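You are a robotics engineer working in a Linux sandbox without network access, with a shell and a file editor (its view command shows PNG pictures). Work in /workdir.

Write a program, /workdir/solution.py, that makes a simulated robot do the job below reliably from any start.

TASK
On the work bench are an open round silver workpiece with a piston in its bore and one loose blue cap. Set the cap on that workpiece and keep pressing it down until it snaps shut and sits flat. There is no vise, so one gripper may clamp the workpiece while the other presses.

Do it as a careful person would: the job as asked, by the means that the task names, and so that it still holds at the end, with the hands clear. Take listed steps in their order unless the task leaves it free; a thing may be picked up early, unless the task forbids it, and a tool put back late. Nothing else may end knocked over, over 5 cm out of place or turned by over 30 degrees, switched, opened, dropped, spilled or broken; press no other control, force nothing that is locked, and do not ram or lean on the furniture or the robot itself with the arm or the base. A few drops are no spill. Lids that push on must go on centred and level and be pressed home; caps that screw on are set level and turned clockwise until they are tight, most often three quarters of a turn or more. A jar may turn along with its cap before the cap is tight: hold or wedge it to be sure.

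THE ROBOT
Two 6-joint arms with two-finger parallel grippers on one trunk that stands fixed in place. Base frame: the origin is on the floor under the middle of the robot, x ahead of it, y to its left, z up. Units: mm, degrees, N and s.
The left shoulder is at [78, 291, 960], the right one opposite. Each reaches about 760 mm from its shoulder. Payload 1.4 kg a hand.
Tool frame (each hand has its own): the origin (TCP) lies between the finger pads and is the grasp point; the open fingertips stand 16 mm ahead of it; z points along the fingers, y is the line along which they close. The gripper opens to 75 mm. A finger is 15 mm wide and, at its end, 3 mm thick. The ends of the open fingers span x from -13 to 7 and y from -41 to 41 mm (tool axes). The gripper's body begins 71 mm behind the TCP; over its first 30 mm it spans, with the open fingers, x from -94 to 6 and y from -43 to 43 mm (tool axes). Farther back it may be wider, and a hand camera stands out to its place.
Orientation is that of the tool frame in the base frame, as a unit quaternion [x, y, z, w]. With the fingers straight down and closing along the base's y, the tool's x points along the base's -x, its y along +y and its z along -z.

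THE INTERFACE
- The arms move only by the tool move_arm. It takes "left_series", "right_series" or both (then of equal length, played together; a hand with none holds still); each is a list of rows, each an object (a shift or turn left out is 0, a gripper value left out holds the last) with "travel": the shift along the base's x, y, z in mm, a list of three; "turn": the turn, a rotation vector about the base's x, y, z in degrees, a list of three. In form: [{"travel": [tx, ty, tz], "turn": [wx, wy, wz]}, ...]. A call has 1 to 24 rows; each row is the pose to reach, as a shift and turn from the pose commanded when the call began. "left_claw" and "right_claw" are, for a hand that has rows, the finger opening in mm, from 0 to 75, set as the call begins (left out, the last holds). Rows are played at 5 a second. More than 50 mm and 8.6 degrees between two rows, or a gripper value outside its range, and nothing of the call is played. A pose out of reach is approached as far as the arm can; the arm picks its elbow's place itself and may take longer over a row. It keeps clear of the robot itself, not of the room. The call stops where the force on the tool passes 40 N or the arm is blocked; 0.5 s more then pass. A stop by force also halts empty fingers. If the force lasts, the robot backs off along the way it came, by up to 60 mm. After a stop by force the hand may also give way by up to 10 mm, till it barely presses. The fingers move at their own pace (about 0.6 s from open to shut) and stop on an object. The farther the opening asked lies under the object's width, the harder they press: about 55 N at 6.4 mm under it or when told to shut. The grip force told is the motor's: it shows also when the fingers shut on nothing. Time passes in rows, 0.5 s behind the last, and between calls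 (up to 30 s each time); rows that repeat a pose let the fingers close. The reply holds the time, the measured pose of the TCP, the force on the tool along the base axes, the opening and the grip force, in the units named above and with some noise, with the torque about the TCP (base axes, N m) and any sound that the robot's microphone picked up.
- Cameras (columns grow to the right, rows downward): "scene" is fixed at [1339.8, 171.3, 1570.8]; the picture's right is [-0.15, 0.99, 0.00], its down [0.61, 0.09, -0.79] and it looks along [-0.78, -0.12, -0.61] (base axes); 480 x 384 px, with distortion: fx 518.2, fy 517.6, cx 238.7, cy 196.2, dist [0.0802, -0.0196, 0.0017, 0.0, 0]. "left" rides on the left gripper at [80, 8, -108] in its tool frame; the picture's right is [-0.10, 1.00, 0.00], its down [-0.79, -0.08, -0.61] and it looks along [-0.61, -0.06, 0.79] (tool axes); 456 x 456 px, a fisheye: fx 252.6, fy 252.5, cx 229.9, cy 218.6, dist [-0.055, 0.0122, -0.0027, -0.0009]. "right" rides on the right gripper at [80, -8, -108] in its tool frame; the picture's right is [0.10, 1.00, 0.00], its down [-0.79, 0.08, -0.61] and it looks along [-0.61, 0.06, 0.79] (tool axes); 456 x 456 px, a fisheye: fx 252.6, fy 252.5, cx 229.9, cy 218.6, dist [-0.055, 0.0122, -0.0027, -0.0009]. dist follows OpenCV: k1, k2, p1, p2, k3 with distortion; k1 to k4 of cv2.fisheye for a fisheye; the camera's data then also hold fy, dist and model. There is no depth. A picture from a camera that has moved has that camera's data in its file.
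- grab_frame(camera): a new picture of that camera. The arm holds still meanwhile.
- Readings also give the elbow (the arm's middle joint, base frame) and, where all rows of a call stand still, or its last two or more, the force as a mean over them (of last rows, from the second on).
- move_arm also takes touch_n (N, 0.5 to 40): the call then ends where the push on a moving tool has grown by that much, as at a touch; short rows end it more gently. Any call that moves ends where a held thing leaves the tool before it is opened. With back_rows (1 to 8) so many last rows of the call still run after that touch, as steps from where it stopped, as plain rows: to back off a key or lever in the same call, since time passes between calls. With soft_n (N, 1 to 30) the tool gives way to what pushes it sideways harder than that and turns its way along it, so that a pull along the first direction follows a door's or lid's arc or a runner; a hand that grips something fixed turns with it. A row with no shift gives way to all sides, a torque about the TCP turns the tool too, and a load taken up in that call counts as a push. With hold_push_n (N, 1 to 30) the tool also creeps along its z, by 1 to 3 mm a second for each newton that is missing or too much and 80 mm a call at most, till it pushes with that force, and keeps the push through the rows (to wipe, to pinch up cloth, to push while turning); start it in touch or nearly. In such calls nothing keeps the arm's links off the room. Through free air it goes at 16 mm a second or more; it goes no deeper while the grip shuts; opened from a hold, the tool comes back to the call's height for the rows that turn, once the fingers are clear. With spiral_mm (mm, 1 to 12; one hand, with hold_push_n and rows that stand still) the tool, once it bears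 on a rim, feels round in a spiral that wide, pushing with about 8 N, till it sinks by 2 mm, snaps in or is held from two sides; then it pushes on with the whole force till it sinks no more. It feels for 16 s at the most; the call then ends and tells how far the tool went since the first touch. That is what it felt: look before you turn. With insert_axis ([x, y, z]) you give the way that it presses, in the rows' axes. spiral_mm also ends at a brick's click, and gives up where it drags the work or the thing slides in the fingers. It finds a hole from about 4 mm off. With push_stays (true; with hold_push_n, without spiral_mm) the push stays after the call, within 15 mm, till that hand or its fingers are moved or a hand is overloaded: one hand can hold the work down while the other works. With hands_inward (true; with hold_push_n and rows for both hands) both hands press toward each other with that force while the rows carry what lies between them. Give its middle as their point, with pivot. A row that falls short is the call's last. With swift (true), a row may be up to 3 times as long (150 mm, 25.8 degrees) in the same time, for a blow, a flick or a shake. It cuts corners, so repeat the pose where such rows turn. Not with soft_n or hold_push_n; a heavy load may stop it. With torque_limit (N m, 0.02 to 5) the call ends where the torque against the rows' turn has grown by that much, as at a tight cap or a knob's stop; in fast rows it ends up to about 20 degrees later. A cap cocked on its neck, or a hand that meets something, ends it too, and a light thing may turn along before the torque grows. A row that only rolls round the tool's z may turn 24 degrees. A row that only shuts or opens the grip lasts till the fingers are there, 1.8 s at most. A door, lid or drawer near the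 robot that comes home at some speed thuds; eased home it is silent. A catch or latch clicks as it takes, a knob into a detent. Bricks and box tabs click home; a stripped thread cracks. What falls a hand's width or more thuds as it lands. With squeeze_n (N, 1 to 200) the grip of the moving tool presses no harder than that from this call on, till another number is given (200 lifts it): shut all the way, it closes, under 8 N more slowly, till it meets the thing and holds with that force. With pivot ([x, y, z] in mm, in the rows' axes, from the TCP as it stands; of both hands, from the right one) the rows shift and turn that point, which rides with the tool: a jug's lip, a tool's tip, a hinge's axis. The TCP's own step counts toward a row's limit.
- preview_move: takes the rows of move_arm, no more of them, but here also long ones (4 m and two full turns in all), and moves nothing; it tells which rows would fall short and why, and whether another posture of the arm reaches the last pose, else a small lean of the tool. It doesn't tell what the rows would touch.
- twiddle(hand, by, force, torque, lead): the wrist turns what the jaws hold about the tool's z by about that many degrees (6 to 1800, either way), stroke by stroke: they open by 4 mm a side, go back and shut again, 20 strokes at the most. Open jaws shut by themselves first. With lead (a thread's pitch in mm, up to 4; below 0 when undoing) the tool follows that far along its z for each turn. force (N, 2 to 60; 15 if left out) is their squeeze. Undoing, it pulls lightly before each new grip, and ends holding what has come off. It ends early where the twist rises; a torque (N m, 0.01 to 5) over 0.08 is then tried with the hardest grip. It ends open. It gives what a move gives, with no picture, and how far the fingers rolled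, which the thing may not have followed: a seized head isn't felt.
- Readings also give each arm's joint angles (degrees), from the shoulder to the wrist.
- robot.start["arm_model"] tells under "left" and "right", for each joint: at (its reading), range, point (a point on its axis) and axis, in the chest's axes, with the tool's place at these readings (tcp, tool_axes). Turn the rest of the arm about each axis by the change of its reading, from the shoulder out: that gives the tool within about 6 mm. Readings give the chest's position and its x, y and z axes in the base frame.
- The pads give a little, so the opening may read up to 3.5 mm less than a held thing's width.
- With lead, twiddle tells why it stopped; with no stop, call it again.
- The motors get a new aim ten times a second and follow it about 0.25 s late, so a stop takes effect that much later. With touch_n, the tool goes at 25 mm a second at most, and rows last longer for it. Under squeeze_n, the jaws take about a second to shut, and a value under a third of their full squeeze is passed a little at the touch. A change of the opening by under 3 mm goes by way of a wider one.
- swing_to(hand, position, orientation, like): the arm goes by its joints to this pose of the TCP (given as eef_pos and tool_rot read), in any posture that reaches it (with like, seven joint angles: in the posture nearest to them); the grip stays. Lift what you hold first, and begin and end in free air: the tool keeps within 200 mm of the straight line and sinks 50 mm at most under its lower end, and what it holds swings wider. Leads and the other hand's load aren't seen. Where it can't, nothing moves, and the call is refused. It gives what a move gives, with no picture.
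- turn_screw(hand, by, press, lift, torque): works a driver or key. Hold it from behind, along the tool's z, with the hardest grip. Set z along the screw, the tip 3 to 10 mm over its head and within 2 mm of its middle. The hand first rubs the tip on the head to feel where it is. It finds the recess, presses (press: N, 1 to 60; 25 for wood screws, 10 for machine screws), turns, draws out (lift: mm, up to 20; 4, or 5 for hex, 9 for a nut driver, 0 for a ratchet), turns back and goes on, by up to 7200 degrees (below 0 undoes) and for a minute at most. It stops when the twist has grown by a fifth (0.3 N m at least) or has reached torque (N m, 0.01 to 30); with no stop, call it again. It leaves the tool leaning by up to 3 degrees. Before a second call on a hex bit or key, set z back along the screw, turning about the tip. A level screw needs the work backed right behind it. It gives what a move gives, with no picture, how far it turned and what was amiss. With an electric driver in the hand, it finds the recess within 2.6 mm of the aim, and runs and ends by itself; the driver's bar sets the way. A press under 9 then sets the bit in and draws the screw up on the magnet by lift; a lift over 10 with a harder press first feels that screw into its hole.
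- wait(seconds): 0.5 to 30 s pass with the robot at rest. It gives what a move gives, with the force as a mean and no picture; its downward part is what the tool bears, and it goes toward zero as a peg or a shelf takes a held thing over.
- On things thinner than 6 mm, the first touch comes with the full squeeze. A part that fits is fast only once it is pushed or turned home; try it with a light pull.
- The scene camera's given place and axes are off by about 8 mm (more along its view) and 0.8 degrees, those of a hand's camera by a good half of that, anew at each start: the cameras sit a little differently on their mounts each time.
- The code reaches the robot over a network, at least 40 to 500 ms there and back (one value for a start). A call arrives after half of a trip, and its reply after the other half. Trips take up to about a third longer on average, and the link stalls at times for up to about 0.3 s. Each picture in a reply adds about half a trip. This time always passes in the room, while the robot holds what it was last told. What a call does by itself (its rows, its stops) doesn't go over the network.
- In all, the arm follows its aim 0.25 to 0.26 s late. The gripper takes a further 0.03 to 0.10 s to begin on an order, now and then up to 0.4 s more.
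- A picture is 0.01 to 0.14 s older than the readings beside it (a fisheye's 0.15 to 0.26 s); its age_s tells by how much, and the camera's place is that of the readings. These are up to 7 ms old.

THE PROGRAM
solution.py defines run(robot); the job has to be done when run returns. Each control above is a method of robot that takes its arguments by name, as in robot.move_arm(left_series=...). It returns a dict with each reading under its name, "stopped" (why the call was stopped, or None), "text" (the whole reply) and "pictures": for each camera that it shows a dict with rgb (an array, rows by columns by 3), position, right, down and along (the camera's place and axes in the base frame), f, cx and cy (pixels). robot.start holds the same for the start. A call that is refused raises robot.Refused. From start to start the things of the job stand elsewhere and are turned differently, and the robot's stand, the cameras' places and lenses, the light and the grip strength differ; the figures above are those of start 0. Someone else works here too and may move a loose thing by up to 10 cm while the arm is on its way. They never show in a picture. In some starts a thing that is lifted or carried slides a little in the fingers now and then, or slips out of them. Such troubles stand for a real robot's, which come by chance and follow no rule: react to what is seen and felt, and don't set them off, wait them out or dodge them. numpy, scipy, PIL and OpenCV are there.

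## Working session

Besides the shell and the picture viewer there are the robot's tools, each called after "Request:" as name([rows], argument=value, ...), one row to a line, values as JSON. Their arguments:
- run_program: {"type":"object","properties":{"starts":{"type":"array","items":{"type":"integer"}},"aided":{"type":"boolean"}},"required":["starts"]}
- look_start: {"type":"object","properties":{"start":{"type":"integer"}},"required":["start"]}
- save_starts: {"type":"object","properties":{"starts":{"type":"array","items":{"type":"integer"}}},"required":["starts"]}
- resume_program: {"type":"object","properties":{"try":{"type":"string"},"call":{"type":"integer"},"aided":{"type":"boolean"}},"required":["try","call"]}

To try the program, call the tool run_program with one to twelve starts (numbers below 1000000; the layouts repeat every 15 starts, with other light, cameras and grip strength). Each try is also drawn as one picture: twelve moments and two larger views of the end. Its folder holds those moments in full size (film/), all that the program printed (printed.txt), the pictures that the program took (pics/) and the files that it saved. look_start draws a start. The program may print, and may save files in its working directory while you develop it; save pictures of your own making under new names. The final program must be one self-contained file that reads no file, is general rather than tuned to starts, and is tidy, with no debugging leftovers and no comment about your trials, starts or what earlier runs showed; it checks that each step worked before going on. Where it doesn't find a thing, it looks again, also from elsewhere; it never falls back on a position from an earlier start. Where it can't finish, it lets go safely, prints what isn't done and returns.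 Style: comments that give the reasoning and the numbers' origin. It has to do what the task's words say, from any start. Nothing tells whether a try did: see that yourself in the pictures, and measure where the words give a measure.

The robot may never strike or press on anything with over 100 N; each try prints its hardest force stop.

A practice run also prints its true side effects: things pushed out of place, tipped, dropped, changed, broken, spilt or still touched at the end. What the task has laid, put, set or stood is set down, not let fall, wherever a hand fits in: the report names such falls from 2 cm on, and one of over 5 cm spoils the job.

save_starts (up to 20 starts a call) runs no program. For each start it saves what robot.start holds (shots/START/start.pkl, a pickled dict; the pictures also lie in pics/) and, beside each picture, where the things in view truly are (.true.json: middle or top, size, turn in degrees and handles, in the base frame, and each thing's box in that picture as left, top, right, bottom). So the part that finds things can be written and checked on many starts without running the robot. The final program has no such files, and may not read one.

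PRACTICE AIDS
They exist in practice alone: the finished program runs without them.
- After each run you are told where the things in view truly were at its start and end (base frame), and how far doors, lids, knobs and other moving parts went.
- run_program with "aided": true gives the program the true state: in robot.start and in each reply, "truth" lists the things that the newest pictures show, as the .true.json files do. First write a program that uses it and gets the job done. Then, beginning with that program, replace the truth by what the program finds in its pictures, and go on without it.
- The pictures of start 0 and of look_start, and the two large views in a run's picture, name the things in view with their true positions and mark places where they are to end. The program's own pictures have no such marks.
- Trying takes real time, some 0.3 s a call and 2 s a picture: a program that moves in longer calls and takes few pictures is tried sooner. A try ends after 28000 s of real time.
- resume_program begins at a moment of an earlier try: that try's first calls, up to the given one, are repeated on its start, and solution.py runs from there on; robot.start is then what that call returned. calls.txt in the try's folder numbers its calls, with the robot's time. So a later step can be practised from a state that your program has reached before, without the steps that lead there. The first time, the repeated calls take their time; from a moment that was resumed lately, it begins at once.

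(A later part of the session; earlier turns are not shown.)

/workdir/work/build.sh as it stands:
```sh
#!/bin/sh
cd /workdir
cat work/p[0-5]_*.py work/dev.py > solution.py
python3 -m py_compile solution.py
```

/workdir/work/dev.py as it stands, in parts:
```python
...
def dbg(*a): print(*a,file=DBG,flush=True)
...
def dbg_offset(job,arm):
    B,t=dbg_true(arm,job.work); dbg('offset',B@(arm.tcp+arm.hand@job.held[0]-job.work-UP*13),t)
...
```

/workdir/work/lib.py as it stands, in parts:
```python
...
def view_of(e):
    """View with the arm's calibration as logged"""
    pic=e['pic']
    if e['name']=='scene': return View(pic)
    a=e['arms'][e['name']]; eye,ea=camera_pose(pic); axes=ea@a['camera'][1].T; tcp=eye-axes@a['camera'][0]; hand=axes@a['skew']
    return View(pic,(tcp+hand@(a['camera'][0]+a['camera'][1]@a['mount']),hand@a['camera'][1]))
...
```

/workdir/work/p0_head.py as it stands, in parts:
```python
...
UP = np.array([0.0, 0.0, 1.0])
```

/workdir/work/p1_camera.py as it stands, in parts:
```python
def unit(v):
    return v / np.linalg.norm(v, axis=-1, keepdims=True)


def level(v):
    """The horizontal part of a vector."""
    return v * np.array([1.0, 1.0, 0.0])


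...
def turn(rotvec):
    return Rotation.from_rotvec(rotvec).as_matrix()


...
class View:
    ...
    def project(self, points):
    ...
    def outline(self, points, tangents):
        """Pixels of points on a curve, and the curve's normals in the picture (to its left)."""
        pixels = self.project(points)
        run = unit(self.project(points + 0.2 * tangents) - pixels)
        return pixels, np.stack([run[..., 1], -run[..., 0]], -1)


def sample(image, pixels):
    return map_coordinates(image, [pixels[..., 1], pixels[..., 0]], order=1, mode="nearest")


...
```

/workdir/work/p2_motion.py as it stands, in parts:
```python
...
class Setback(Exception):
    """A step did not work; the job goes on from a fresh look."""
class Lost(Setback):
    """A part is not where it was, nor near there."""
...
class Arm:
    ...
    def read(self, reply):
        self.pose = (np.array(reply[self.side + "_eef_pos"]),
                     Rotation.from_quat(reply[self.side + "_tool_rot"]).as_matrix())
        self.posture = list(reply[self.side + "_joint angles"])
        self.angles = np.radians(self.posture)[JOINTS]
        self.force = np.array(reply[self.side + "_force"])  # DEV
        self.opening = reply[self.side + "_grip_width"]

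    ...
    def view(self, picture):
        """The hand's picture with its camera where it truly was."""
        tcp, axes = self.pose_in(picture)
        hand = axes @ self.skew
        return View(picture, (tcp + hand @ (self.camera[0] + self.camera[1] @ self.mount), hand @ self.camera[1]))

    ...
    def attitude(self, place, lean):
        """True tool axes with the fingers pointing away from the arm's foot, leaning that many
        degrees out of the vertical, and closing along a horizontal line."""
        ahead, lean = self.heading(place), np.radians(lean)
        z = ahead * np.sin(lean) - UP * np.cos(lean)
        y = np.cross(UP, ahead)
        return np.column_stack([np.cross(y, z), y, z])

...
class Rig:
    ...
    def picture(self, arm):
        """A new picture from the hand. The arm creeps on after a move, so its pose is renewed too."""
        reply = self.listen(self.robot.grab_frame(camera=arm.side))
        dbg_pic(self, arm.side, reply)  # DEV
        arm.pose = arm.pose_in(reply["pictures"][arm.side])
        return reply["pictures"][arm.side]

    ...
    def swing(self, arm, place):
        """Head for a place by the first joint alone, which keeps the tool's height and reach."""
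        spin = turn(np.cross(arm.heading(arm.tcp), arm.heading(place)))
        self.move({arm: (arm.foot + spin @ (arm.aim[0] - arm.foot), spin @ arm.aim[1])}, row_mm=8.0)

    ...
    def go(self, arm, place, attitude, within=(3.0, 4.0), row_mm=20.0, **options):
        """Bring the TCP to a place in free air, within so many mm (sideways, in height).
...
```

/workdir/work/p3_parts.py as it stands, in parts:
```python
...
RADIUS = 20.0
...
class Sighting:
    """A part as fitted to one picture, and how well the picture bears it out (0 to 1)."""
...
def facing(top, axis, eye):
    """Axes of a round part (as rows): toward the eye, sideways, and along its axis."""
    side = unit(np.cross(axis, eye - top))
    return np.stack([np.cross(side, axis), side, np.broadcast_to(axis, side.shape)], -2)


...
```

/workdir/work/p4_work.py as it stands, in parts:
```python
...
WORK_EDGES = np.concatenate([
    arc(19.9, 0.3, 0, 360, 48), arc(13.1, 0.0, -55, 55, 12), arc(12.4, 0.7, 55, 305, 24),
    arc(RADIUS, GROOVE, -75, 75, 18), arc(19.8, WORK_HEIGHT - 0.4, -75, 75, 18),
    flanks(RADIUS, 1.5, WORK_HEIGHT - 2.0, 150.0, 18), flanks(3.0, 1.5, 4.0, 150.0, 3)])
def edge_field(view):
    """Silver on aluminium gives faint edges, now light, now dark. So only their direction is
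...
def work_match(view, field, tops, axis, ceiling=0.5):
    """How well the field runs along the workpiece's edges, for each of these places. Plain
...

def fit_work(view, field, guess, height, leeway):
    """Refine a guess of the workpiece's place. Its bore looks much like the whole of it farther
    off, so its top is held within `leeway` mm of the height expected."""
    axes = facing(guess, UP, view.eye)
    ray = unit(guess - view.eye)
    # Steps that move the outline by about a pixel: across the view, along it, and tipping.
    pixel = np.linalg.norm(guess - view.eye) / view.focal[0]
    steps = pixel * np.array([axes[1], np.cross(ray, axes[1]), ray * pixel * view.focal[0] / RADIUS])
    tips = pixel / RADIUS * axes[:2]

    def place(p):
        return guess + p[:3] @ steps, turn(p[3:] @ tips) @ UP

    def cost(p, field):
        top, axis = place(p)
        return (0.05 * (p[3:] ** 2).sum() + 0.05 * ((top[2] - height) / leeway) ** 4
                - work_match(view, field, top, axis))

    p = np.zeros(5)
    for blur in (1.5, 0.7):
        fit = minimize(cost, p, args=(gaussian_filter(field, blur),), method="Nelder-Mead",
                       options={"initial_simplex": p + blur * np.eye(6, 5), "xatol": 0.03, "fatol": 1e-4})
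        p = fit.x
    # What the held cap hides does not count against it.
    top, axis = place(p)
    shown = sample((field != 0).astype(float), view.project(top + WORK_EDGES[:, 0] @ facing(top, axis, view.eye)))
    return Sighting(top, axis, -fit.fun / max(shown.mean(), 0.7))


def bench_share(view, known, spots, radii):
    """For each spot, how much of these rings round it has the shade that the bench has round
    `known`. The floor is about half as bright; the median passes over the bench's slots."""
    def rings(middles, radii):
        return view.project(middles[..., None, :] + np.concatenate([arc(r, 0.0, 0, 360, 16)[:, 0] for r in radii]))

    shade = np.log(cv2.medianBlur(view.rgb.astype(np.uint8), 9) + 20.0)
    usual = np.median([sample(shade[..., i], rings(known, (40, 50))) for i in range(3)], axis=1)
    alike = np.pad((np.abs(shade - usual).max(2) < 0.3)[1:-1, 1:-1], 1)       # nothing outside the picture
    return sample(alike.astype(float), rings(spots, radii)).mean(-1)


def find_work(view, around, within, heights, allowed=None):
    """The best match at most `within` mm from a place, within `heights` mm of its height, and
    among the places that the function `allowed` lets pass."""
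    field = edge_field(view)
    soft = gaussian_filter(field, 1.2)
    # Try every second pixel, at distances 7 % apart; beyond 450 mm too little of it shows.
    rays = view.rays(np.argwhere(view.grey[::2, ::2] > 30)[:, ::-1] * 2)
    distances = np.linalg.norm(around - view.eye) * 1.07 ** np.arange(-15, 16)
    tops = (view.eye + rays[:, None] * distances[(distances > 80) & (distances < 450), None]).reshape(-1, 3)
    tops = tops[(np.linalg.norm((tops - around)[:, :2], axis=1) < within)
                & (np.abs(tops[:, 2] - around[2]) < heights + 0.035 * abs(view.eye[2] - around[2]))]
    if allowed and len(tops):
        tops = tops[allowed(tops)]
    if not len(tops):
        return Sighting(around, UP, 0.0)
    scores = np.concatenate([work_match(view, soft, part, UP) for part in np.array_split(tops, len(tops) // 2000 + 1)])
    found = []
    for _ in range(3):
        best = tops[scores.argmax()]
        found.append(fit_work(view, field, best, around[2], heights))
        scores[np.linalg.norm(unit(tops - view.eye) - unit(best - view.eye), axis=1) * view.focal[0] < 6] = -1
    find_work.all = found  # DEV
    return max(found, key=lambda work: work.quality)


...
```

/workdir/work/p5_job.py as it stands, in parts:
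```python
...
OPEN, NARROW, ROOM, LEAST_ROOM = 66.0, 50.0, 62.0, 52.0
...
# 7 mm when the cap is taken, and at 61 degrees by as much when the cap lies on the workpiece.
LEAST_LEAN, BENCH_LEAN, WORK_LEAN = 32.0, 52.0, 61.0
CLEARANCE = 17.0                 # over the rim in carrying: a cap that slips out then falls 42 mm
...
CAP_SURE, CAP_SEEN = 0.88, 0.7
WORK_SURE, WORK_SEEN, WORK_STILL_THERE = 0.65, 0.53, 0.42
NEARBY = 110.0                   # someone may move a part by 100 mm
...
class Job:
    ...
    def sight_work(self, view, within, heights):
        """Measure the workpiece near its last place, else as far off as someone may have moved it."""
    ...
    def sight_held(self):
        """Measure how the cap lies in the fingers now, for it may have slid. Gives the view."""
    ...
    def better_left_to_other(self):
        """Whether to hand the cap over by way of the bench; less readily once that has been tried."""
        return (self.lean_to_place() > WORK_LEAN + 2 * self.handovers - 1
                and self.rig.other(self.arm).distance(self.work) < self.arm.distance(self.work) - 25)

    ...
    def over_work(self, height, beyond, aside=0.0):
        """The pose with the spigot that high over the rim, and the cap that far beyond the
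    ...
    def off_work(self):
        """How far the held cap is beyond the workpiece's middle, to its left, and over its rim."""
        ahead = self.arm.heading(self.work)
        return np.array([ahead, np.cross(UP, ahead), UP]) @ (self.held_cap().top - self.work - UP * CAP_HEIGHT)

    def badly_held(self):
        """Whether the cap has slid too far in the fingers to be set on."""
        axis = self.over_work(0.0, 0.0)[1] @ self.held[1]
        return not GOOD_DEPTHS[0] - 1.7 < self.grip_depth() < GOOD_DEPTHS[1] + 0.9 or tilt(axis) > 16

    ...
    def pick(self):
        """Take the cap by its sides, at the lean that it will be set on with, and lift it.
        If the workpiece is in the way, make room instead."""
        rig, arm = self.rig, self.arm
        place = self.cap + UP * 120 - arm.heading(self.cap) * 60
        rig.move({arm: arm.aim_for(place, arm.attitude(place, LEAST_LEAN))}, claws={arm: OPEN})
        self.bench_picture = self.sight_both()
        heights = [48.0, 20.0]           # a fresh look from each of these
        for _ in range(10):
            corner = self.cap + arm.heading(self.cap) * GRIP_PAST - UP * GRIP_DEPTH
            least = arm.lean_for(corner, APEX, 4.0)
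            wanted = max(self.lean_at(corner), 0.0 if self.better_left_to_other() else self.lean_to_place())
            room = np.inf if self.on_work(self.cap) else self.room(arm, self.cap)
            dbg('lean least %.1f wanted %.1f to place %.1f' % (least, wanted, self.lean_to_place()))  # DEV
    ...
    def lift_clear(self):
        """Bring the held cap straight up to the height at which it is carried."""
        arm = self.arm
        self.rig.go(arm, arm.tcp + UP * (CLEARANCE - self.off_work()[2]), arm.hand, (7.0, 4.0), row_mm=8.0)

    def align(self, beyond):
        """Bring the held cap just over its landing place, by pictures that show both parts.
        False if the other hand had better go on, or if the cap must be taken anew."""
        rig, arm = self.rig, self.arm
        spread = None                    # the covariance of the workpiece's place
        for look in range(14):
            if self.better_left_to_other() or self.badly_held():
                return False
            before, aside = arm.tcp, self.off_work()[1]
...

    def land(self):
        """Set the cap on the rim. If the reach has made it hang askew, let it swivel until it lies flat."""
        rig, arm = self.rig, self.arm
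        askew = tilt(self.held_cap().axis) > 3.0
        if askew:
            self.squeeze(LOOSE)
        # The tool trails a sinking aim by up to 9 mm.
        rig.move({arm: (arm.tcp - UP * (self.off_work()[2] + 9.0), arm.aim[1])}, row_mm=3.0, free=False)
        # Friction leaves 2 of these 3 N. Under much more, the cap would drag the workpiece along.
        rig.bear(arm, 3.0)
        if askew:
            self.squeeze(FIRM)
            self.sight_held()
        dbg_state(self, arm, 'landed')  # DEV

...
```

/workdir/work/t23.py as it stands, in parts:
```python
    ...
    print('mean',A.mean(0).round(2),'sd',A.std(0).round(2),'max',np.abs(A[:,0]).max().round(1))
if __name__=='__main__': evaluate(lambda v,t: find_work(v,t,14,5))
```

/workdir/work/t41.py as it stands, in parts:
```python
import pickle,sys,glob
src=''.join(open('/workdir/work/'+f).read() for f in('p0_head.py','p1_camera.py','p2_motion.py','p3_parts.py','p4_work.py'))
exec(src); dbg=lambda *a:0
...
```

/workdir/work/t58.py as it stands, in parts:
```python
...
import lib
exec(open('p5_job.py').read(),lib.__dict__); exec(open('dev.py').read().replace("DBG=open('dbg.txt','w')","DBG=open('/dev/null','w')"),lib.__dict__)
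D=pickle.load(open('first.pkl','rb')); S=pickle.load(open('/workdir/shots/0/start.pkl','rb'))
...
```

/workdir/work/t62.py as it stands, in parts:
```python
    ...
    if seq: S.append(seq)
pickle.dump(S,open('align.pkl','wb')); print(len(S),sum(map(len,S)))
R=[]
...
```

```bash
cd /workdir/work; cat > t63.py <<'E'
from lib import *
S=pickle.load(open('align.pkl','rb'))
np.set_printoptions(precision=2)
for seq in S:
    if not any(k in seq[0]['run'] for k in sys.argv[1].split(',')): continue
    for d in seq:
        v=view_of(d['e']); off=d['cap']-d['true']
        if np.linalg.norm(off[:2])>25: continue
        f=edge_field(v); fs=gaussian_filter(f,0.7)
        ray=unit(d['true']-v.eye); side=unit(np.cross(UP,ray)); up=np.cross(ray,side); B=np.array([ray,side,up])
        w=fit_work(v,f,d['true'],d['true'][2],5)
        def parts(top):
            edges=WORK_EDGES@facing(top,UP,v.eye); px,nn=v.outline(top+edges[:,0],edges[:,1]); seen=sample(fs,px)
            ag=((seen-seen.mean())*(nn[:,0]-1j*nn[:,1])**2).real; vis=sample((f!=0).astype(float),px)
            t=np.tanh(ag.reshape(-1,6).mean(1)/0.5); return np.array([t[:8].sum(),t[8:14].sum(),t[14:17].sum(),t[17:20].sum(),t[20:26].sum(),vis.mean()])
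        print(d['run'][4:],d['i'],'off %.0f h %.0f'%(np.linalg.norm(off[:2]),off[2]-13),'local',B@(w.top-d['true']),'%.2f'%w.quality,parts(w.top),'| logged',B@(d['logged']-d['true']),parts(d['logged']))
E
python3 t63.py 052_start122,051_start107,047_start12
```

```text
start12 16 off 4 h 15 local [-1.94  0.56 -0.75] 0.79 [5.75 3.82 2.2  2.58 3.86 0.85] | logged [-1.62  0.5  -0.78] [5.75 3.79 2.23 2.59 3.84 0.85]
start12 17 off 9 h 5 local [-1.43  0.13  0.63] 0.47 [ 1.19 -0.22  2.71  2.33  2.74  0.44] | logged [-5.49 -0.74 -6.6 ] [2.88 0.4  1.62 1.81 2.74 0.7 ]
start12 18 off 14 h 1 local [-1.69 -0.27 -0.92] 0.30 [0.21 0.17 1.63 2.08 1.64 0.35] | logged [-13.9   -2.33 -11.33] [2.47 1.73 2.51 0.82 3.07 0.71]
start12 19 off 19 h 1 local [-6.8  -0.4  -0.92] 0.34 [0.56 0.26 0.76 2.68 2.15 0.36] | logged [-10.04  -2.03 -12.  ] [1.25 0.82 2.33 1.08 2.79 0.68]
start12 24 off 16 h 9 local [ 3.65  0.51 -0.94] 0.59 [ 2.95 -0.1   2.53  2.27  3.54  0.53] | logged [ 1.57  0.2  -5.91] [2.53 2.06 1.1  2.29 3.96 0.7 ]
start12 25 off 2 h 3 local [3.17 1.01 0.53] 0.75 [4.44 0.73 2.38 2.53 3.92 0.63] | logged [3.85 1.05 0.38] [4.48 0.73 2.34 2.51 3.9  0.63]
start12 26 off 5 h 4 local [-1.46 -0.04 -0.61] 0.79 [4.73 1.84 2.5  2.5  3.39 0.71] | logged [-1.35 -0.06 -0.62] [4.71 1.83 2.51 2.51 3.39 0.71]
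start107 7 off 1 h 13 local [-1.59 -0.12 -0.04] 0.80 [5.71 3.73 2.38 1.79 4.24 0.83] | logged [ 1.1  -0.36 -0.05] [5.62 3.51 2.33 1.74 4.3  0.82]
start107 8 off 4 h 2 local [-0.77  0.75 -0.86] 0.61 [3.17 0.38 2.24 1.76 4.05 0.56] | logged [ 2.53  0.63 -5.1 ] [2.82 2.02 2.33 2.01 4.11 0.69]
start107 9 off 7 h 1 local [ 0.29 -0.11 -3.08] 0.56 [1.96 0.27 2.37 2.41 3.86 0.55] | logged [ 2.35 -0.04 -7.99] [2.96 1.92 2.29 1.49 4.29 0.7 ]
start122 7 off 10 h 12 local [ 3.23  0.11 -0.06] 0.67 [3.24 0.68 2.55 1.94 4.29 0.62] | logged [ 3.2   0.11 -0.06] [3.24 0.68 2.55 1.93 4.29 0.62]
start122 8 off 8 h 4 local [ 1.22  0.05 -1.82] 0.59 [2.6  0.24 2.68 1.91 3.91 0.52] | logged [ 0.08  0.22 -5.51] [2.59 1.47 2.48 1.98 3.57 0.66]
start122 9 off 11 h 1 local [ 2.07  0.19 -0.62] 0.35 [-0.01 -0.01  2.33  1.9   2.46  0.33] | logged [-10.4    1.44 -11.04] [2.01 1.66 2.22 2.12 2.96 0.7 ]
start122 10 off 17 h 1 local [-0.59 -0.15 -1.77] 0.22 [-0.18 -0.14  0.47  2.51  1.42  0.26] | logged [ -7.94   1.85 -12.12] [0.12 0.65 1.96 2.43 2.07 0.61]
start122 21 off 2 h 8 local [-1.85 -0.25  0.29] 0.79 [4.6  2.68 2.41 2.16 3.54 0.72] | logged [ 5.55 -0.09  0.72] [2.77 2.88 2.05 2.72 4.25 0.7 ]
start122 22 off 3 h 1 local [ 0.95  0.29 -0.89] 0.62 [2.97 0.33 2.41 1.71 4.36 0.55] | logged [ 1.59  0.16 -5.13] [3.13 1.87 2.36 1.99 4.65 0.68]
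start122 23 off 8 h 1 local [-3.6  -0.92 -0.88] 0.46 [1.76 0.2  2.41 1.83 2.55 0.45] | logged [ 2.38 -1.05 -8.46] [3.16 0.5  2.21 1.94 3.41 0.67]
start122 24 off 10 h 0 local [ 1.52 -0.82 -0.56] 0.39 [0.15 0.12 2.51 2.16 2.52 0.34] | logged [ -5.81   0.11 -12.13] [2.22 1.86 2.38 2.33 3.48 0.71]
start122 26 off 16 h 4 local [ 1.39 -0.26 -1.43] 0.38 [-0.02 -0.01  2.73  1.89  2.54  0.33] | logged [-10.65   1.38 -11.74] [2.09 2.4  2.44 2.29 3.46 0.7 ]
start122 27 off 25 h 1 local [-1.7  -0.36 -2.55] 0.14 [-0.11 -0.09 -0.05  2.58  0.35  0.13] | logged [-25.08   3.95 -17.65] [ 2.01  1.76  2.22 -0.05  2.1   0.7 ]
start122 30 off 11 h 2 local [ 0.27  0.7  -1.1 ] 0.40 [0.09 0.07 2.62 2.07 2.63 0.37] | logged [  4.56   0.07 -11.49] [2.2  2.06 2.66 1.23 3.71 0.7 ]
start122 32 off 4 h 1 local [-0.51 -0.24 -4.51] 0.60 [2.57 1.12 2.47 2.06 3.43 0.62] | logged [ 3.11 -0.47 -7.5 ] [3.11 1.3  2.19 2.15 3.94 0.7 ]
start122 33 off 9 h 0 local [ 0.33  0.62 -1.05] 0.38 [0.24 0.19 2.34 2.01 2.4  0.36] | logged [-10.87   2.3  -11.07] [2.33 1.79 2.39 2.17 4.02 0.72]
start122 34 off 17 h 1 local [-0.34 -0.47 -1.82] 0.21 [-0.25 -0.2   0.52  2.45  1.35  0.26] | logged [ -9.07   1.38 -12.23] [-0.23  0.86  2.18  2.35  2.85  0.63]
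start122 39 off 12 h 5 local [ 2.42  0.95 -0.15] 0.38 [0.04 0.03 2.58 2.14 2.37 0.37] | logged [ 9.71  1.15 -7.29] [2.8  0.29 2.52 2.01 3.42 0.6 ]
start122 41 off 11 h 1 local [ 0.71 -0.39  0.64] 0.92 [4.72 3.38 2.24 2.48 5.29 0.72] | logged [ 3.35 -0.92 -1.46] [4.06 2.65 2.78 2.3  5.19 0.77]
start122 42 off 4 h 4 local [0.44 0.06 0.22] 0.86 [3.99 2.28 2.65 2.39 5.21 0.69] | logged [0.71 0.09 0.14] [4.   2.22 2.67 2.39 5.23 0.69]
```

```bash
cd /workdir/work; cat > t64.py <<'E'
from lib import *
from multiprocessing import Pool
S=pickle.load(open('align.pkl','rb'))
np.set_printoptions(precision=2)
def match(view, field, hidden, tops, axis, a0, keep=None):
    edges = WORK_EDGES @ facing(tops, axis, view.eye)[..., None, :, :]
    pixels, normals = view.outline(tops[..., None, :] + edges[..., 0, :], edges[..., 1, :])
    seen = sample(field, pixels)
    ag = ((seen - seen.mean(-1, keepdims=True)) * (normals[..., 0] - 1j * normals[..., 1]) ** 2).real
    h = sample(hidden, pixels)
    ag = ag*(1-h) + a0*h if a0 else ag
    if keep is not None: ag = ag*keep
    return np.tanh(ag.reshape(*tops.shape[:-1], -1, 6).mean(-1) / .5).mean(-1), 1-h.mean(-1)
def track(view, guess, a0, frozen, prior):
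    field=edge_field(view); hid=(field==0).astype(np.float32)
    ray=unit(guess-view.eye); side=unit(np.cross(UP,ray)); B=np.array([ray,side,np.cross(ray,side)])
    keep=None
    if frozen:
        keep=1-sample(gaussian_filter(hid,2),view.project(guess+WORK_EDGES[:,0]@facing(guess,UP,view.eye)))>0.7
    sig=np.array([6.,8.,4.])
    g=np.stack(np.meshgrid([-6,-3,0,3,6],np.arange(-9,9.1,1),np.arange(-6,6.1,1)),-1).reshape(-1,3)
    sc=match(view,gaussian_filter(field,1.2),gaussian_filter(hid,1.2),guess+g@B,UP,a0,keep)[0]-prior*((g/sig)**2).sum(1)
    p=np.r_[g[sc.argmax()]/[3,.55,.55],0,0]
    def place(p): return guess+(p[:3]*[3,.55,.55])@B, turn(p[3:]@facing(guess,UP,view.eye)[:2]*.55/20)@UP
    for blur in (1.5,0.7):
        f,h=gaussian_filter(field,blur),gaussian_filter(hid,blur)
        fit=minimize(lambda p: .05*(p[3:]**2).sum()+prior*((p[:3]*[3,.55,.55]/sig)**2).sum()-match(view,f,h,*place(p),a0,keep)[0],p,method='Nelder-Mead',options={"initial_simplex": p + blur * np.eye(6, 5), "xatol": 0.03, "fatol": 1e-4})
        p=fit.x
    q,vis=match(view,f,h,*place(p),0)
    return place(p)[0],q/max(vis,.25),vis
V=[(0,False,0),(0,False,.03),(.4,False,.03),(.55,False,.03),(.7,False,.03),(0,True,.03),(.5,True,.03),(.5,False,0.01)]
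def one(a):
    k,d=a; v=view_of(d['e']); rng=np.random.default_rng(k)
    ray=unit(d['true']-v.eye); side=unit(np.cross(UP,ray)); B=np.array([ray,side,np.cross(ray,side)])
    guess=d['true']+(rng.normal(size=3)*[3,2.5,2.0])@B
    out=[]
    for var in V:
        w,q,vis=track(v,guess,*var); out.append(np.r_[B@(w-d['true']),q,vis])
    return out
if __name__=='__main__':
    D=[d for seq in S for d in seq if np.linalg.norm((d['cap']-d['true'])[:2])<18]
    R=np.array(Pool(2).map(one,list(enumerate(D)))); pickle.dump(R,open('R64.pkl','wb'))
    for j,var in enumerate(V):
        r=R[:,j]; print(var,'n',len(r),'out>3.5:',(np.abs(r[:,2])>3.5).sum(),'ray',np.percentile(r[:,0],[2,16,50,84,98]),'side',np.percentile(r[:,1],[2,16,84,98]),'up',np.percentile(r[:,2],[2,16,50,84,98]),'q',np.percentile(r[:,3],[0,2,10,50]))
E
time python3 t64.py
```

```text
(0, False, 0) n 244 out>3.5: 24 ray [-3.82 -2.26 -0.18  2.82  8.31] side [-0.86 -0.33  0.67  1.1 ] up [-8.29 -1.01  0.01  2.41  3.29] q [0.46 0.53 0.59 0.69]
(0, False, 0.03) n 244 out>3.5: 11 ray [-3.47 -2.08 -0.32  1.62  3.8 ] side [-0.82 -0.35  0.63  1.1 ] up [-5.36 -0.75  0.08  2.29  3.02] q [0.49 0.52 0.6  0.69]
(0.4, False, 0.03) n 244 out>3.5: 13 ray [-3.53 -1.79  0.12  2.47  4.73] side [-0.81 -0.34  0.72  1.16] up [-0.99 -0.35  1.02  2.8   8.22] q [0.34 0.49 0.6  0.7 ]
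(0.55, False, 0.03) n 244 out>3.5: 22 ray [-3.49 -1.86  0.11  2.52  4.72] side [-0.81 -0.34  0.71  1.19] up [-0.96 -0.21  1.36  3.03  8.6 ] q [0.34 0.49 0.59 0.7 ]
(0.7, False, 0.03) n 244 out>3.5: 29 ray [-3.55 -1.88  0.12  2.48  4.65] side [-0.82 -0.34  0.68  1.2 ] up [-0.95 -0.19  1.48  3.09  8.65] q [0.34 0.48 0.58 0.7 ]
(0, True, 0.03) n 244 out>3.5: 7 ray [-3.49 -1.86  0.31  2.41  4.83] side [-0.82 -0.37  0.61  1.18] up [-3.02 -0.65  0.35  2.49  3.32] q [0.47 0.51 0.59 0.69]
(0.5, True, 0.03) n 244 out>3.5: 8 ray [-3.52 -1.78  0.13  2.46  4.73] side [-0.81 -0.35  0.67  1.23] up [-1.06 -0.33  0.96  2.71  3.61] q [0.34 0.49 0.6  0.69]
(0.5, False, 0.01) n 244 out>3.5: 32 ray [-3.58 -1.88  0.34  2.61  5.07] side [-0.82 -0.34  0.68  1.26] up [-0.96 -0.24  1.49  3.27  9.06] q [0.34 0.49 0.59 0.7 ]
real	2m20.058s
user	4m26.163s
sys	0m9.073s
```

```bash
cd /workdir/work; sed -i 's/^V=.*/V=[(0,True,.03),(0,True,.015),(.15,True,.03),(.15,False,.03),(.25,False,.03)]/' t64.py; cat >> t64.py <<'E'
    for k in np.where((np.abs(R[:,:,2])>3.5).any(1))[0]:
        d=D[k]; off=d['cap']-d['true']; print(d['run'],d['i'],'off %.0f h %.0f'%(np.linalg.norm(off[:2]),off[2]-13),'guess up %.1f'%(np.random.default_rng(k).normal(size=3)[2]*2),R[k,:,2],R[k,:,3])
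E
time python3 t64.py
```

```text
(0, True, 0.03) n 244 out>3.5: 7 ray [-3.49 -1.86  0.31  2.41  4.83] side [-0.82 -0.37  0.61  1.18] up [-3.02 -0.65  0.35  2.49  3.32] q [0.47 0.51 0.59 0.69]
(0, True, 0.015) n 244 out>3.5: 7 ray [-3.57 -1.87  0.62  2.66  4.69] side [-0.81 -0.38  0.61  1.16] up [-3.14 -0.62  0.53  2.52  3.35] q [0.48 0.51 0.59 0.7 ]
(0.15, True, 0.03) n 244 out>3.5: 6 ray [-3.54 -1.94  0.14  2.48  4.7 ] side [-0.82 -0.36  0.58  1.16] up [-2.07 -0.6   0.54  2.5   3.34] q [0.46 0.51 0.59 0.69]
(0.15, False, 0.03) n 244 out>3.5: 7 ray [-3.47 -1.79  0.18  2.25  4.45] side [-0.81 -0.35  0.6   1.2 ] up [-3.37 -0.62  0.36  2.49  3.28] q [0.46 0.52 0.59 0.7 ]
(0.25, False, 0.03) n 244 out>3.5: 5 ray [-3.46 -2.02  0.2   2.41  4.44] side [-0.8  -0.35  0.67  1.19] up [-1.53 -0.48  0.73  2.52  3.36] q [0.34 0.51 0.6  0.7 ]
046_start2 26 off 12 h 1 guess up 3.3 [4.2  4.2  4.2  4.14 4.15] [0.95 0.95 0.95 0.95 0.95]
046_start2 38 off 4 h 14 guess up -0.5 [3.51 3.51 3.56 3.59 3.6 ] [0.85 0.85 0.85 0.86 0.86]
046_start2 39 off 7 h 7 guess up -5.1 [-3.8  -3.79 -3.8  -3.86 -3.82] [0.73 0.73 0.73 0.73 0.73]
046_start2 40 off 11 h 4 guess up -0.5 [ 1.34  1.34  1.35 -3.86  1.44] [0.75 0.75 0.75 0.66 0.75]
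046_start2 43 off 8 h 8 guess up -1.6 [-3.81 -4.16 -3.72 -3.28  1.67] [0.7  0.69 0.69 0.7  0.78]
046_start2 80 off 10 h 6 guess up 1.9 [3.67 3.72 3.67 1.8  1.81] [0.78 0.79 0.78 0.76 0.76]
047_start12 17 off 9 h 5 guess up -2.9 [-6.94 -8.35 -6.94  0.38  0.39] [0.51 0.51 0.51 0.75 0.75]
052_start122 24 off 10 h 0 guess up -2.7 [-0.9  -1.01 -0.91 -5.65 -5.55] [0.76 0.77 0.75 0.75 0.75]
052_start122 33 off 9 h 0 guess up -1.5 [-1.16  1.18 -1.13 -5.63  1.44] [0.73 0.9  0.73 0.72 0.9 ]
052_start122 39 off 12 h 5 guess up -1.8 [-5.27 -5.35 -0.23 -5.33 -0.21] [0.68 0.69 0.71 0.69 0.71]
052_start125 8 off 8 h 4 guess up 3.3 [-1.32 -1.2  -1.32 -0.84  7.23] [0.47 0.49 0.47 0.52 0.34]
real	1m33.357s
user	2m49.665s
sys	0m11.111s
```

```bash
cd /workdir/work; cp p4_work.py p4_old.txt; python3 - <<'E'
s=open('p4_work.py').read()
a=s.index('def fit_work'); b=s.index('def bench_share')
s=s[:a]+'''def sight_axes(view, place):
    """Axes (as rows) along the line of sight to a place, sideways, and upward in the picture."""
    ray = unit(place - view.eye)
    side = unit(np.cross(UP, ray))
    return np.array([ray, side, np.cross(ray, side)])


def hidden_share(view, hidden, tops):
    """How much of the edges of a workpiece at each of these places lies in the mask `hidden`."""
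    edges = tops[..., None, :] + WORK_EDGES[:, 0] @ facing(tops, UP, view.eye)
    return sample(hidden, view.project(edges)).mean(-1)


def fit_work(view, field, guess, price):
    """Refine a guess of the workpiece's place; the function `price` tells what speaks against a place."""
    # Steps that move the outline by about a pixel: along the view, across it, and tipping.
    distance = np.linalg.norm(guess - view.eye)
    pixel = distance / view.focal[0]
    steps = pixel * sight_axes(view, guess) * [[distance / RADIUS], [1.0], [1.0]]
    tips = pixel / RADIUS * facing(guess, UP, view.eye)[:2]

    def cost(p, field):
        top, axis = guess + p[:3] @ steps, turn(p[3:] @ tips) @ UP
        return 0.05 * (p[3:] ** 2).sum() + price(top) - work_match(view, field, top, axis)

    p = np.zeros(5)
    for blur in (1.5, 0.7):
        fit = minimize(cost, p, args=(gaussian_filter(field, blur),), method="Nelder-Mead",
                       options={"initial_simplex": p + blur * np.eye(6, 5), "xatol": 0.03, "fatol": 1e-4})
        p = fit.x
    return Sighting(guess + p[:3] @ steps, UP, -fit.fun)


def track_work(view, guess, worth=0.45):
    """Measure the workpiece under the held cap, within some mm of a guess. With the rim hidden, the
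    groove may pass for it. So what is hidden counts as a fair match, lest the fit slip out from
    under the cap, and straying from the guess has its price."""
    field, axes = edge_field(view), sight_axes(view, guess)
    hidden = gaussian_filter((field == 0).astype(float), 1.0)

    def price(tops):
        stray = (tops - guess) @ axes.T / [6.0, 8.0, 4.0]
        return 0.03 * (stray ** 2).sum(-1) - worth * hidden_share(view, hidden, tops)

    grid = np.meshgrid(np.arange(-6, 7, 3), np.arange(-9, 10), np.arange(-6, 7))
    tops = guess + np.stack(grid, -1).reshape(-1, 3) @ axes
    scores = work_match(view, gaussian_filter(field, 1.2), tops, UP) - price(tops)
    return fit_work(view, field, tops[scores.argmax()], price)


'''+s[b:]
s=s.replace('''        found.append(fit_work(view, field, best, around[2], heights))
''','''        # Its bore looks much like the whole of it farther off, so it is held to the height expected.
        found.append(fit_work(view, field, best, lambda top: 0.05 * ((top[2] - around[2]) / heights) ** 4))
''')
open('p4_work.py','w').write(s)
E
cat > t65.py <<'E'
from lib import *
from multiprocessing import Pool
S=pickle.load(open('align.pkl','rb'))
np.set_printoptions(precision=2)
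V=[.3,.4,.5]
def one(a):
    k,d=a; v=view_of(d['e']); rng=np.random.default_rng(k+int(sys.argv[1])); B=sight_axes(v,d['true'])
    guess=d['true']+(rng.normal(size=3)*[3,2.5,2.0])@B
    if np.linalg.norm((d['cap']-d['true'])[:2])>50: guess=d['cap']-UP*(13+rng.uniform(4,13))+unit(level(B[0]))*7
    out=[]
    for var in V:
        w=track_work(v,guess,var); out.append(np.r_[B@(w.top-d['true']),w.quality])
    return out
if __name__=='__main__':
    D=[d for seq in S for d in seq if np.linalg.norm((d['cap']-d['true'])[:2])<18]
    R=np.array(Pool(2).map(one,list(enumerate(D))))
    N=np.array(Pool(2).map(one,list(enumerate([d for seq in S for d in seq if np.linalg.norm((d['cap']-d['true'])[:2])>50]))))
    for j,var in enumerate(V):
        r=R[:,j]; print(var,'n',len(r),'out>3.5:',(np.abs(r[:,2])>3.5).sum(),'ray',np.percentile(r[:,0],[2,16,50,84,98]),'side',np.percentile(r[:,1],[2,16,84,98]),'up',np.percentile(r[:,2],[2,16,50,84,98]),'q',np.percentile(r[:,3],[0,2,10,50]),'absent',np.percentile(N[:,j,3],[50,90,100]))
    for k in np.where((np.abs(R[:,:,2])>3.5).any(1))[0]:
        d=D[k]; off=d['cap']-d['true']; print(d['run'],d['i'],'off %.0f h %.0f'%(np.linalg.norm(off[:2]),off[2]-13),'guess up %.1f'%(np.random.default_rng(k+int(sys.argv[1])).normal(size=3)[2]*2),R[k,:,2],R[k,:,3])
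E
time python3 t65.py 0
```

```text
0.3 n 244 out>3.5: 8 ray [-3.43 -2.11 -0.27  1.68  3.68] side [-0.8  -0.34  0.63  1.1 ] up [-3.36 -0.59  0.44  2.5   3.32] q [0.34 0.42 0.49 0.6 ] absent [0.13 0.19 0.32]
0.4 n 244 out>3.5: 5 ray [-3.44 -2.15 -0.33  1.7   3.96] side [-0.8  -0.34  0.65  1.09] up [-1.54 -0.48  0.67  2.54  3.33] q [0.42 0.47 0.53 0.61] absent [0.16 0.22 0.33]
0.5 n 244 out>3.5: 8 ray [-3.41 -2.18 -0.27  1.68  3.95] side [-0.8  -0.34  0.65  1.12] up [-1.46 -0.41  0.83  2.57  3.68] q [0.43 0.51 0.57 0.63] absent [0.19 0.27 0.35]
046_start2 26 off 12 h 1 guess up 3.3 [4.21 4.23 4.21] [0.49 0.56 0.63]
046_start2 38 off 4 h 14 guess up -0.5 [3.7  3.66 3.7 ] [0.65 0.68 0.71]
046_start2 39 off 7 h 7 guess up -5.1 [-3.84 -3.83 -3.81] [0.59 0.62 0.65]
046_start2 40 off 11 h 4 guess up -0.5 [-3.87  1.49  1.47] [0.47 0.52 0.58]
046_start3 16 off 6 h 7 guess up 1.2 [3.66 3.67 3.68] [0.5  0.54 0.59]
049_start71 23 off 9 h 4 guess up 2.6 [0.46 0.47 7.55] [0.49 0.51 0.52]
050_start100 12 off 8 h 4 guess up 2.8 [-0.54 -0.52  5.84] [0.6  0.6  0.61]
052_start122 24 off 10 h 0 guess up -2.7 [-5.69 -5.58 -5.54] [0.51 0.56 0.61]
052_start122 33 off 9 h 0 guess up -1.5 [-5.63  1.31  1.42] [0.49 0.54 0.61]
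052_start122 39 off 12 h 5 guess up -1.8 [-5.31 -0.11 -0.07] [0.49 0.51 0.57]
052_start125 8 off 8 h 4 guess up 3.3 [-0.83 -0.83  7.  ] [0.4  0.42 0.43]
real	1m13.234s
user	2m16.556s
sys	0m4.030s
```

```bash
cd /workdir/work; python3 - <<'E'
s=open('p4_work.py').read()
s=s.replace('def track_work(view, guess, worth=0.45):','def track_work(view, guess):').replace('- worth * hidden_share','- 0.4 * hidden_share')
open('p4_work.py','w').write(s)
s=open('p5_job.py').read()
a=s.index('    def align(self'); b=s.index('    def land(self')
s=s[:a]+'''    def look_from_beside(self, beyond):
        """Stop beside the workpiece, where it shows whole, and measure it. Gives the view, or None if
        it has been moved. On its way the arm may sag by more than the clearance; in a swing it doesn't."""
        rig, arm = self.rig, self.arm
        aside = self.off_work()[1]
        pose = self.over_work(CLEARANCE, beyond, np.copysign(62.0, aside if abs(aside) > 20 else arm.outward[1]))
        if abs(aside) < 45:
            rig.swing(arm, pose[0])
        rig.go(arm, *pose, (4.0, 3.0))
        view = self.sight_held()
        work = self.sight_work(view, 40, 12)
        if work is None:
            raise Lost("the workpiece is out of sight")
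        before, self.work = self.work, work.top
        return view if np.linalg.norm(work.top - before) < 30 else None

    def align(self, beyond):
        """Bring the held cap just over its landing place, by pictures that show both parts.
        False if the other hand had better go on, or if the cap must be taken anew."""
        def noise(view):     # a picture gives the place to 0.4 mm across its line of sight and 3 mm along it
            ray = unit(self.work - view.eye)
            return 0.4 ** 2 * np.eye(3) + 3.0 ** 2 * np.outer(ray, ray)

        rig, arm = self.rig, self.arm
        spread = None                    # the covariance of the workpiece's place
        for look in range(14):
            if self.better_left_to_other() or self.badly_held():
                return False
            if spread is None:
                view = self.look_from_beside(beyond)
                spread = noise(view) if view else None
                continue
            before = arm.tcp
            if abs(self.off_work()[1]) > 25:
                rig.swing(arm, self.work)
                rig.go(arm, *self.over_work(CLEARANCE - 4, beyond), (3.0, 4.0), row_mm=5.0)
            else:
                rig.go(arm, *self.over_work(6.5, beyond), (0.7, 2.5), row_mm=3.0)
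            view = self.sight_held()
            work = track_work(view, self.work)
            dbg('work', work.top, '%.2f' % work.quality)  # DEV
            if work.quality < WORK_STILL_THERE:
                spread = None
                self.lift_clear()
                continue
            # Earlier pictures still count, less by the joints' play and 3 % of the way that the hand has gone.
            spread = spread + (0.7 + 0.03 * np.linalg.norm(arm.tcp - before)) ** 2 * np.eye(3)
            gain = spread @ np.linalg.inv(spread + noise(view))
            self.work, spread = self.work + gain @ (work.top - self.work), spread - gain @ spread
            dbg_offset(self, arm)  # DEV
            # The joints' play may keep the last millimetre from closing; the bore forgives it.
            if (np.abs(self.off_work() - [beyond, 0.0, 5.5]) < [2.2, 0.7 + 0.1 * look, 4.5]).all():
                return True
        raise Setback("the cap does not come to rest over the workpiece")

'''+s[b:]
def rep(a,b):
    global s
    assert s.count(a)==1,(s.count(a),a)
    s=s.replace(a,b)
rep('''LEAST_LEAN, BENCH_LEAN, WORK_LEAN = 32.0, 52.0, 61.0''','''# At less than 40 degrees the held cap hides the rim from the camera.
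LEAST_LEAN, BENCH_LEAN, WORK_LEAN = 40.0, 52.0, 61.0''')
rep('0.65, 0.53, 0.42','0.65, 0.53, 0.4')
rep('arm.attitude(place, LEAST_LEAN))}, claws={arm: OPEN})','arm.attitude(place, 32.0))}, claws={arm: OPEN})')
open('p5_job.py','w').write(s)
E
sh build.sh; cat t58.py
```

```text
from lib import *
import lib
exec(open('p5_job.py').read(),lib.__dict__); exec(open('dev.py').read().replace("DBG=open('dbg.txt','w')","DBG=open('/dev/null','w')"),lib.__dict__)
D=pickle.load(open('first.pkl','rb')); S=pickle.load(open('/workdir/shots/0/start.pkl','rb'))
class R: start=S
keys=sorted(D)[int(sys.argv[1])::2]
for st in keys:
    L=D[st]; C=[tr(e,'cap') for e in L if tr(e,'cap') is not None][0]+UP*6.5; W=[tr(e,'capped workpiece') for e in L if tr(e,'capped workpiece') is not None][0]+UP*12.5
    job=lib.Job(R)
    for i in (0,1): L[i]['arms'][L[i]['name']]['mount']=L[2]['arms'][L[i]['name']]['mount']
    views=[view_of(e) for e in L[:2]]
    caps=[(f.quality/np.linalg.norm(f.top-v.eye),f.top) for v in views for f in job.caps_in(v)]
    cap=max(caps,key=lambda p:p[0])[1]; out='%3d cap err %3.0f |'%(st,np.linalg.norm(cap-C)); works=[]
    def tell(v,w):
        off=np.linalg.norm(v.project(w.top)-v.project(W))*np.linalg.norm(W-v.eye)/v.focal[0]
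        false=max([f.quality for f in find_work.all if np.linalg.norm(v.project(f.top)-v.project(W))*np.linalg.norm(W-v.eye)/v.focal[0]>45] or [0])
        return ' q %.2f err %3.0f (f %.2f)%s'%(w.quality,np.linalg.norm(level(w.top-W)),false,'X' if off>45 else ' ')
    for v in views:
        w=job.seek_work(v,cap+UP*12,400,40); works.append(w); out+=tell(v,w)
    job.cap=cap; job.work=max(works,key=lambda w:w.quality).top.copy()
    for i in (2,3):
        v=view_of(L[i]); c=max(job.caps_in(v),key=lambda f:f.quality-np.linalg.norm(f.top-job.cap)/500); job.cap=c.top; job.work[2]=c.top[2]+12
        if v.eye[2]-job.work[2]>40:
            close=np.linalg.norm(c.top-v.eye)<200
            w=job.sight_work(v,60,5 if close else 20); out+=' |'+(tell(v,w) if w else ' none'); job.work=w.top if w else job.work
    print(out,flush=True)
```

Request:
run_program(starts=[122,2,107,12,4,137,139,147,152,154], aided=true)

```text
start 122: the program ran to its end; ended at 111 s after 64 calls; force stops 0; side effects: none; picture: runs/053_start122/film.png
truly, at the start (base frame, mm): capped workpiece middle [564.0, 0.0, 797.0], turned -90.0 degrees; fitted piston middle [564.0, 0.0, 800.0], turned -170.0 degrees; cap middle [610.0, -130.0, 791.0], turned -90.0 degrees
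truly, at the end (base frame, mm): capped workpiece middle [567.0, 2.0, 797.0], turned -90.0 degrees; cap middle [567.0, 2.0, 813.0], turned -76.0 degrees; fitted piston middle [567.0, 3.0, 800.0], turned -169.0 degrees
truly, parts that move: kitchen scale tare button slides from 0 (shut) to 2 (open) mm: -0 at the start, -0 to -0 on the way, -0 at the end
Done: the cap has snapped shut and sits flat.

start 2: the program ran to its end; ended at 119 s after 70 calls; force stops 0; side effects: none; picture: runs/053_start2/film.png
truly, at the start (base frame, mm): capped workpiece middle [564.0, 0.0, 797.0], turned -90.0 degrees; cap middle [610.0, -130.0, 791.0], turned -90.0 degrees; fitted piston middle [564.0, 0.0, 800.0], turned -170.0 degrees
truly, at the end (base frame, mm): capped workpiece middle [562.0, -1.0, 797.0], turned -90.0 degrees; cap middle [562.0, -1.0, 813.0], turned -76.0 degrees; fitted piston middle [562.0, -1.0, 800.0], turned -168.0 degrees
truly, parts that move: kitchen scale tare button slides from 0 (shut) to 2 (open) mm: -0 at the start, -0 to -0 on the way, -0 at the end
Done: the cap has snapped shut and sits flat.

start 107: the program ran to its end; ended at 101 s after 58 calls; force stops 0; side effects: none; picture: runs/053_start107/film.png
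truly, at the start (base frame, mm): capped workpiece middle [564.0, 0.0, 797.0], turned -90.0 degrees; fitted piston middle [564.0, 0.0, 800.0], turned -170.0 degrees; cap middle [610.0, -130.0, 791.0], turned -90.0 degrees
truly, at the end (base frame, mm): capped workpiece middle [569.0, 4.0, 797.0], turned -87.0 degrees; cap middle [569.0, 4.0, 813.0], turned -76.0 degrees; fitted piston middle [569.0, 4.0, 800.0], turned -166.0 degrees
truly, parts that move: kitchen scale tare button slides from 0 (shut) to 2 (open) mm: -0 at the start, -0 to -0 on the way, -0 at the end
Done: the cap has snapped shut and sits flat.

start 12: the program ran to its end; ended at 116 s after 60 calls; force stops 0; side effects: none; picture: runs/053_start12/film.png
truly, at the start (base frame, mm): capped workpiece middle [600.0, 89.0, 797.0], turned -90.0 degrees; cap middle [610.0, -80.0, 791.0], turned -90.0 degrees; fitted piston middle [600.0, 89.0, 800.0], turned -170.0 degrees
truly, at the end (base frame, mm): capped workpiece middle [598.0, 89.0, 797.0], turned -89.0 degrees; cap middle [598.0, 89.0, 813.0], turned -76.0 degrees; fitted piston middle [598.0, 89.0, 800.0], turned -167.0 degrees
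truly, parts that move: kitchen scale tare button slides from 0 (shut) to 2 (open) mm: -0 at the start, -0 to -0 on the way, -0 at the end
Done: the cap has snapped shut and sits flat.

start 4: the program ran to its end; ended at 103 s after 59 calls; force stops 0; side effects: none; picture: runs/053_start4/film.png
truly, at the start (base frame, mm): capped workpiece middle [556.0, 50.0, 797.0], turned -90.0 degrees; fitted piston middle [556.0, 50.0, 800.0], turned -170.0 degrees; cap middle [610.0, -80.0, 791.0], turned -90.0 degrees
truly, at the end (base frame, mm): capped workpiece middle [555.0, 50.0, 797.0], turned -91.0 degrees; cap middle [555.0, 50.0, 813.0], turned -77.0 degrees; fitted piston middle [555.0, 50.0, 800.0], turned -168.0 degrees
truly, parts that move: kitchen scale tare button slides from 0 (shut) to 2 (open) mm: -0 at the start, -0 to -0 on the way, -0 at the end
Done: the cap has snapped shut and sits flat.

start 137: the program ran to its end; ended at 146 s after 87 calls; force stops 0; side effects: none; picture: runs/053_start137/film.png
truly, at the start (base frame, mm): capped workpiece middle [564.0, 0.0, 797.0], turned -90.0 degrees; fitted piston middle [564.0, 0.0, 800.0], turned -170.0 degrees; cap middle [610.0, -130.0, 791.0], turned -90.0 degrees
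truly, at the end (base frame, mm): capped workpiece middle [570.0, 3.0, 797.0], turned -90.0 degrees; cap middle [570.0, 3.0, 813.0], turned -76.0 degrees; fitted piston middle [569.0, 3.0, 800.0], turned -170.0 degrees
truly, parts that move: kitchen scale tare button slides from 0 (shut) to 2 (open) mm: -0 at the start, -0 to -0 on the way, -0 at the end
Done: the cap has snapped shut and sits flat.

start 139: the program ran to its end; ended at 97 s after 55 calls; force stops 0; side effects: none; picture: runs/053_start139/film.png
truly, at the start (base frame, mm): capped workpiece middle [556.0, 50.0, 797.0], turned -90.0 degrees; fitted piston middle [556.0, 50.0, 800.0], turned -170.0 degrees; cap middle [610.0, -80.0, 791.0], turned -90.0 degrees
truly, at the end (base frame, mm): capped workpiece middle [555.0, 50.0, 797.0], turned -90.0 degrees; cap middle [555.0, 50.0, 813.0], turned -77.0 degrees; fitted piston middle [555.0, 50.0, 800.0], turned -169.0 degrees
truly, parts that move: kitchen scale tare button slides from 0 (shut) to 2 (open) mm: -0 at the start, -0 to -0 on the way, -0 at the end
Done: the cap has snapped shut and sits flat.

start 147: the program ran to its end; ended at 130 s after 73 calls; force stops 0; side effects: none; picture: runs/053_start147/film.png
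truly, at the start (base frame, mm): capped workpiece middle [600.0, 89.0, 797.0], turned -90.0 degrees; fitted piston middle [600.0, 89.0, 800.0], turned -170.0 degrees; cap middle [610.0, -80.0, 791.0], turned -90.0 degrees
truly, at the end (base frame, mm): capped workpiece middle [598.0, 89.0, 797.0], turned -88.0 degrees; cap middle [598.0, 89.0, 813.0], turned -76.0 degrees; fitted piston middle [598.0, 89.0, 800.0], turned -167.0 degrees
truly, parts that move: measure button slides from 0 (shut) to 4 (open) mm: -0 at the start, -0 to -0 on the way, -0 at the end; kitchen scale tare button slides from 0 (shut) to 2 (open) mm: -0 at the start, -0 to -0 on the way, -0 at the end
Done: the cap has snapped shut and sits flat.

start 152: the program ran to its end; ended at 111 s after 64 calls; force stops 0; side effects: none; picture: runs/053_start152/film.png
truly, at the start (base frame, mm): capped workpiece middle [564.0, 0.0, 797.0], turned -90.0 degrees; fitted piston middle [564.0, 0.0, 800.0], turned -170.0 degrees; cap middle [610.0, -130.0, 791.0], turned -90.0 degrees
truly, at the end (base frame, mm): capped workpiece middle [569.0, 4.0, 797.0], turned -90.0 degrees; cap middle [569.0, 4.0, 813.0], turned -76.0 degrees; fitted piston middle [569.0, 4.0, 800.0], turned -168.0 degrees
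truly, parts that move: kitchen scale tare button slides from 0 (shut) to 2 (open) mm: -0 at the start, -0 to -0 on the way, -0 at the end
Done: the cap has snapped shut and sits flat.

start 154: the program ran to its end; ended at 118 s after 56 calls; force stops 0; side effects: none; picture: runs/053_start154/film.png
truly, at the start (base frame, mm): capped workpiece middle [556.0, 50.0, 797.0], turned -90.0 degrees; fitted piston middle [556.0, 50.0, 800.0], turned -170.0 degrees; cap middle [610.0, -80.0, 791.0], turned -90.0 degrees
truly, at the end (base frame, mm): capped workpiece middle [554.0, 50.0, 797.0], turned -90.0 degrees; cap middle [554.0, 50.0, 813.0], turned -77.0 degrees; fitted piston middle [554.0, 50.0, 800.0], turned -169.0 degrees
truly, parts that move: kitchen scale tare button slides from 0 (shut) to 2 (open) mm: -0 at the start, -0 to -0 on the way, -0 at the end
Done: the cap has snapped shut and sits flat.
```

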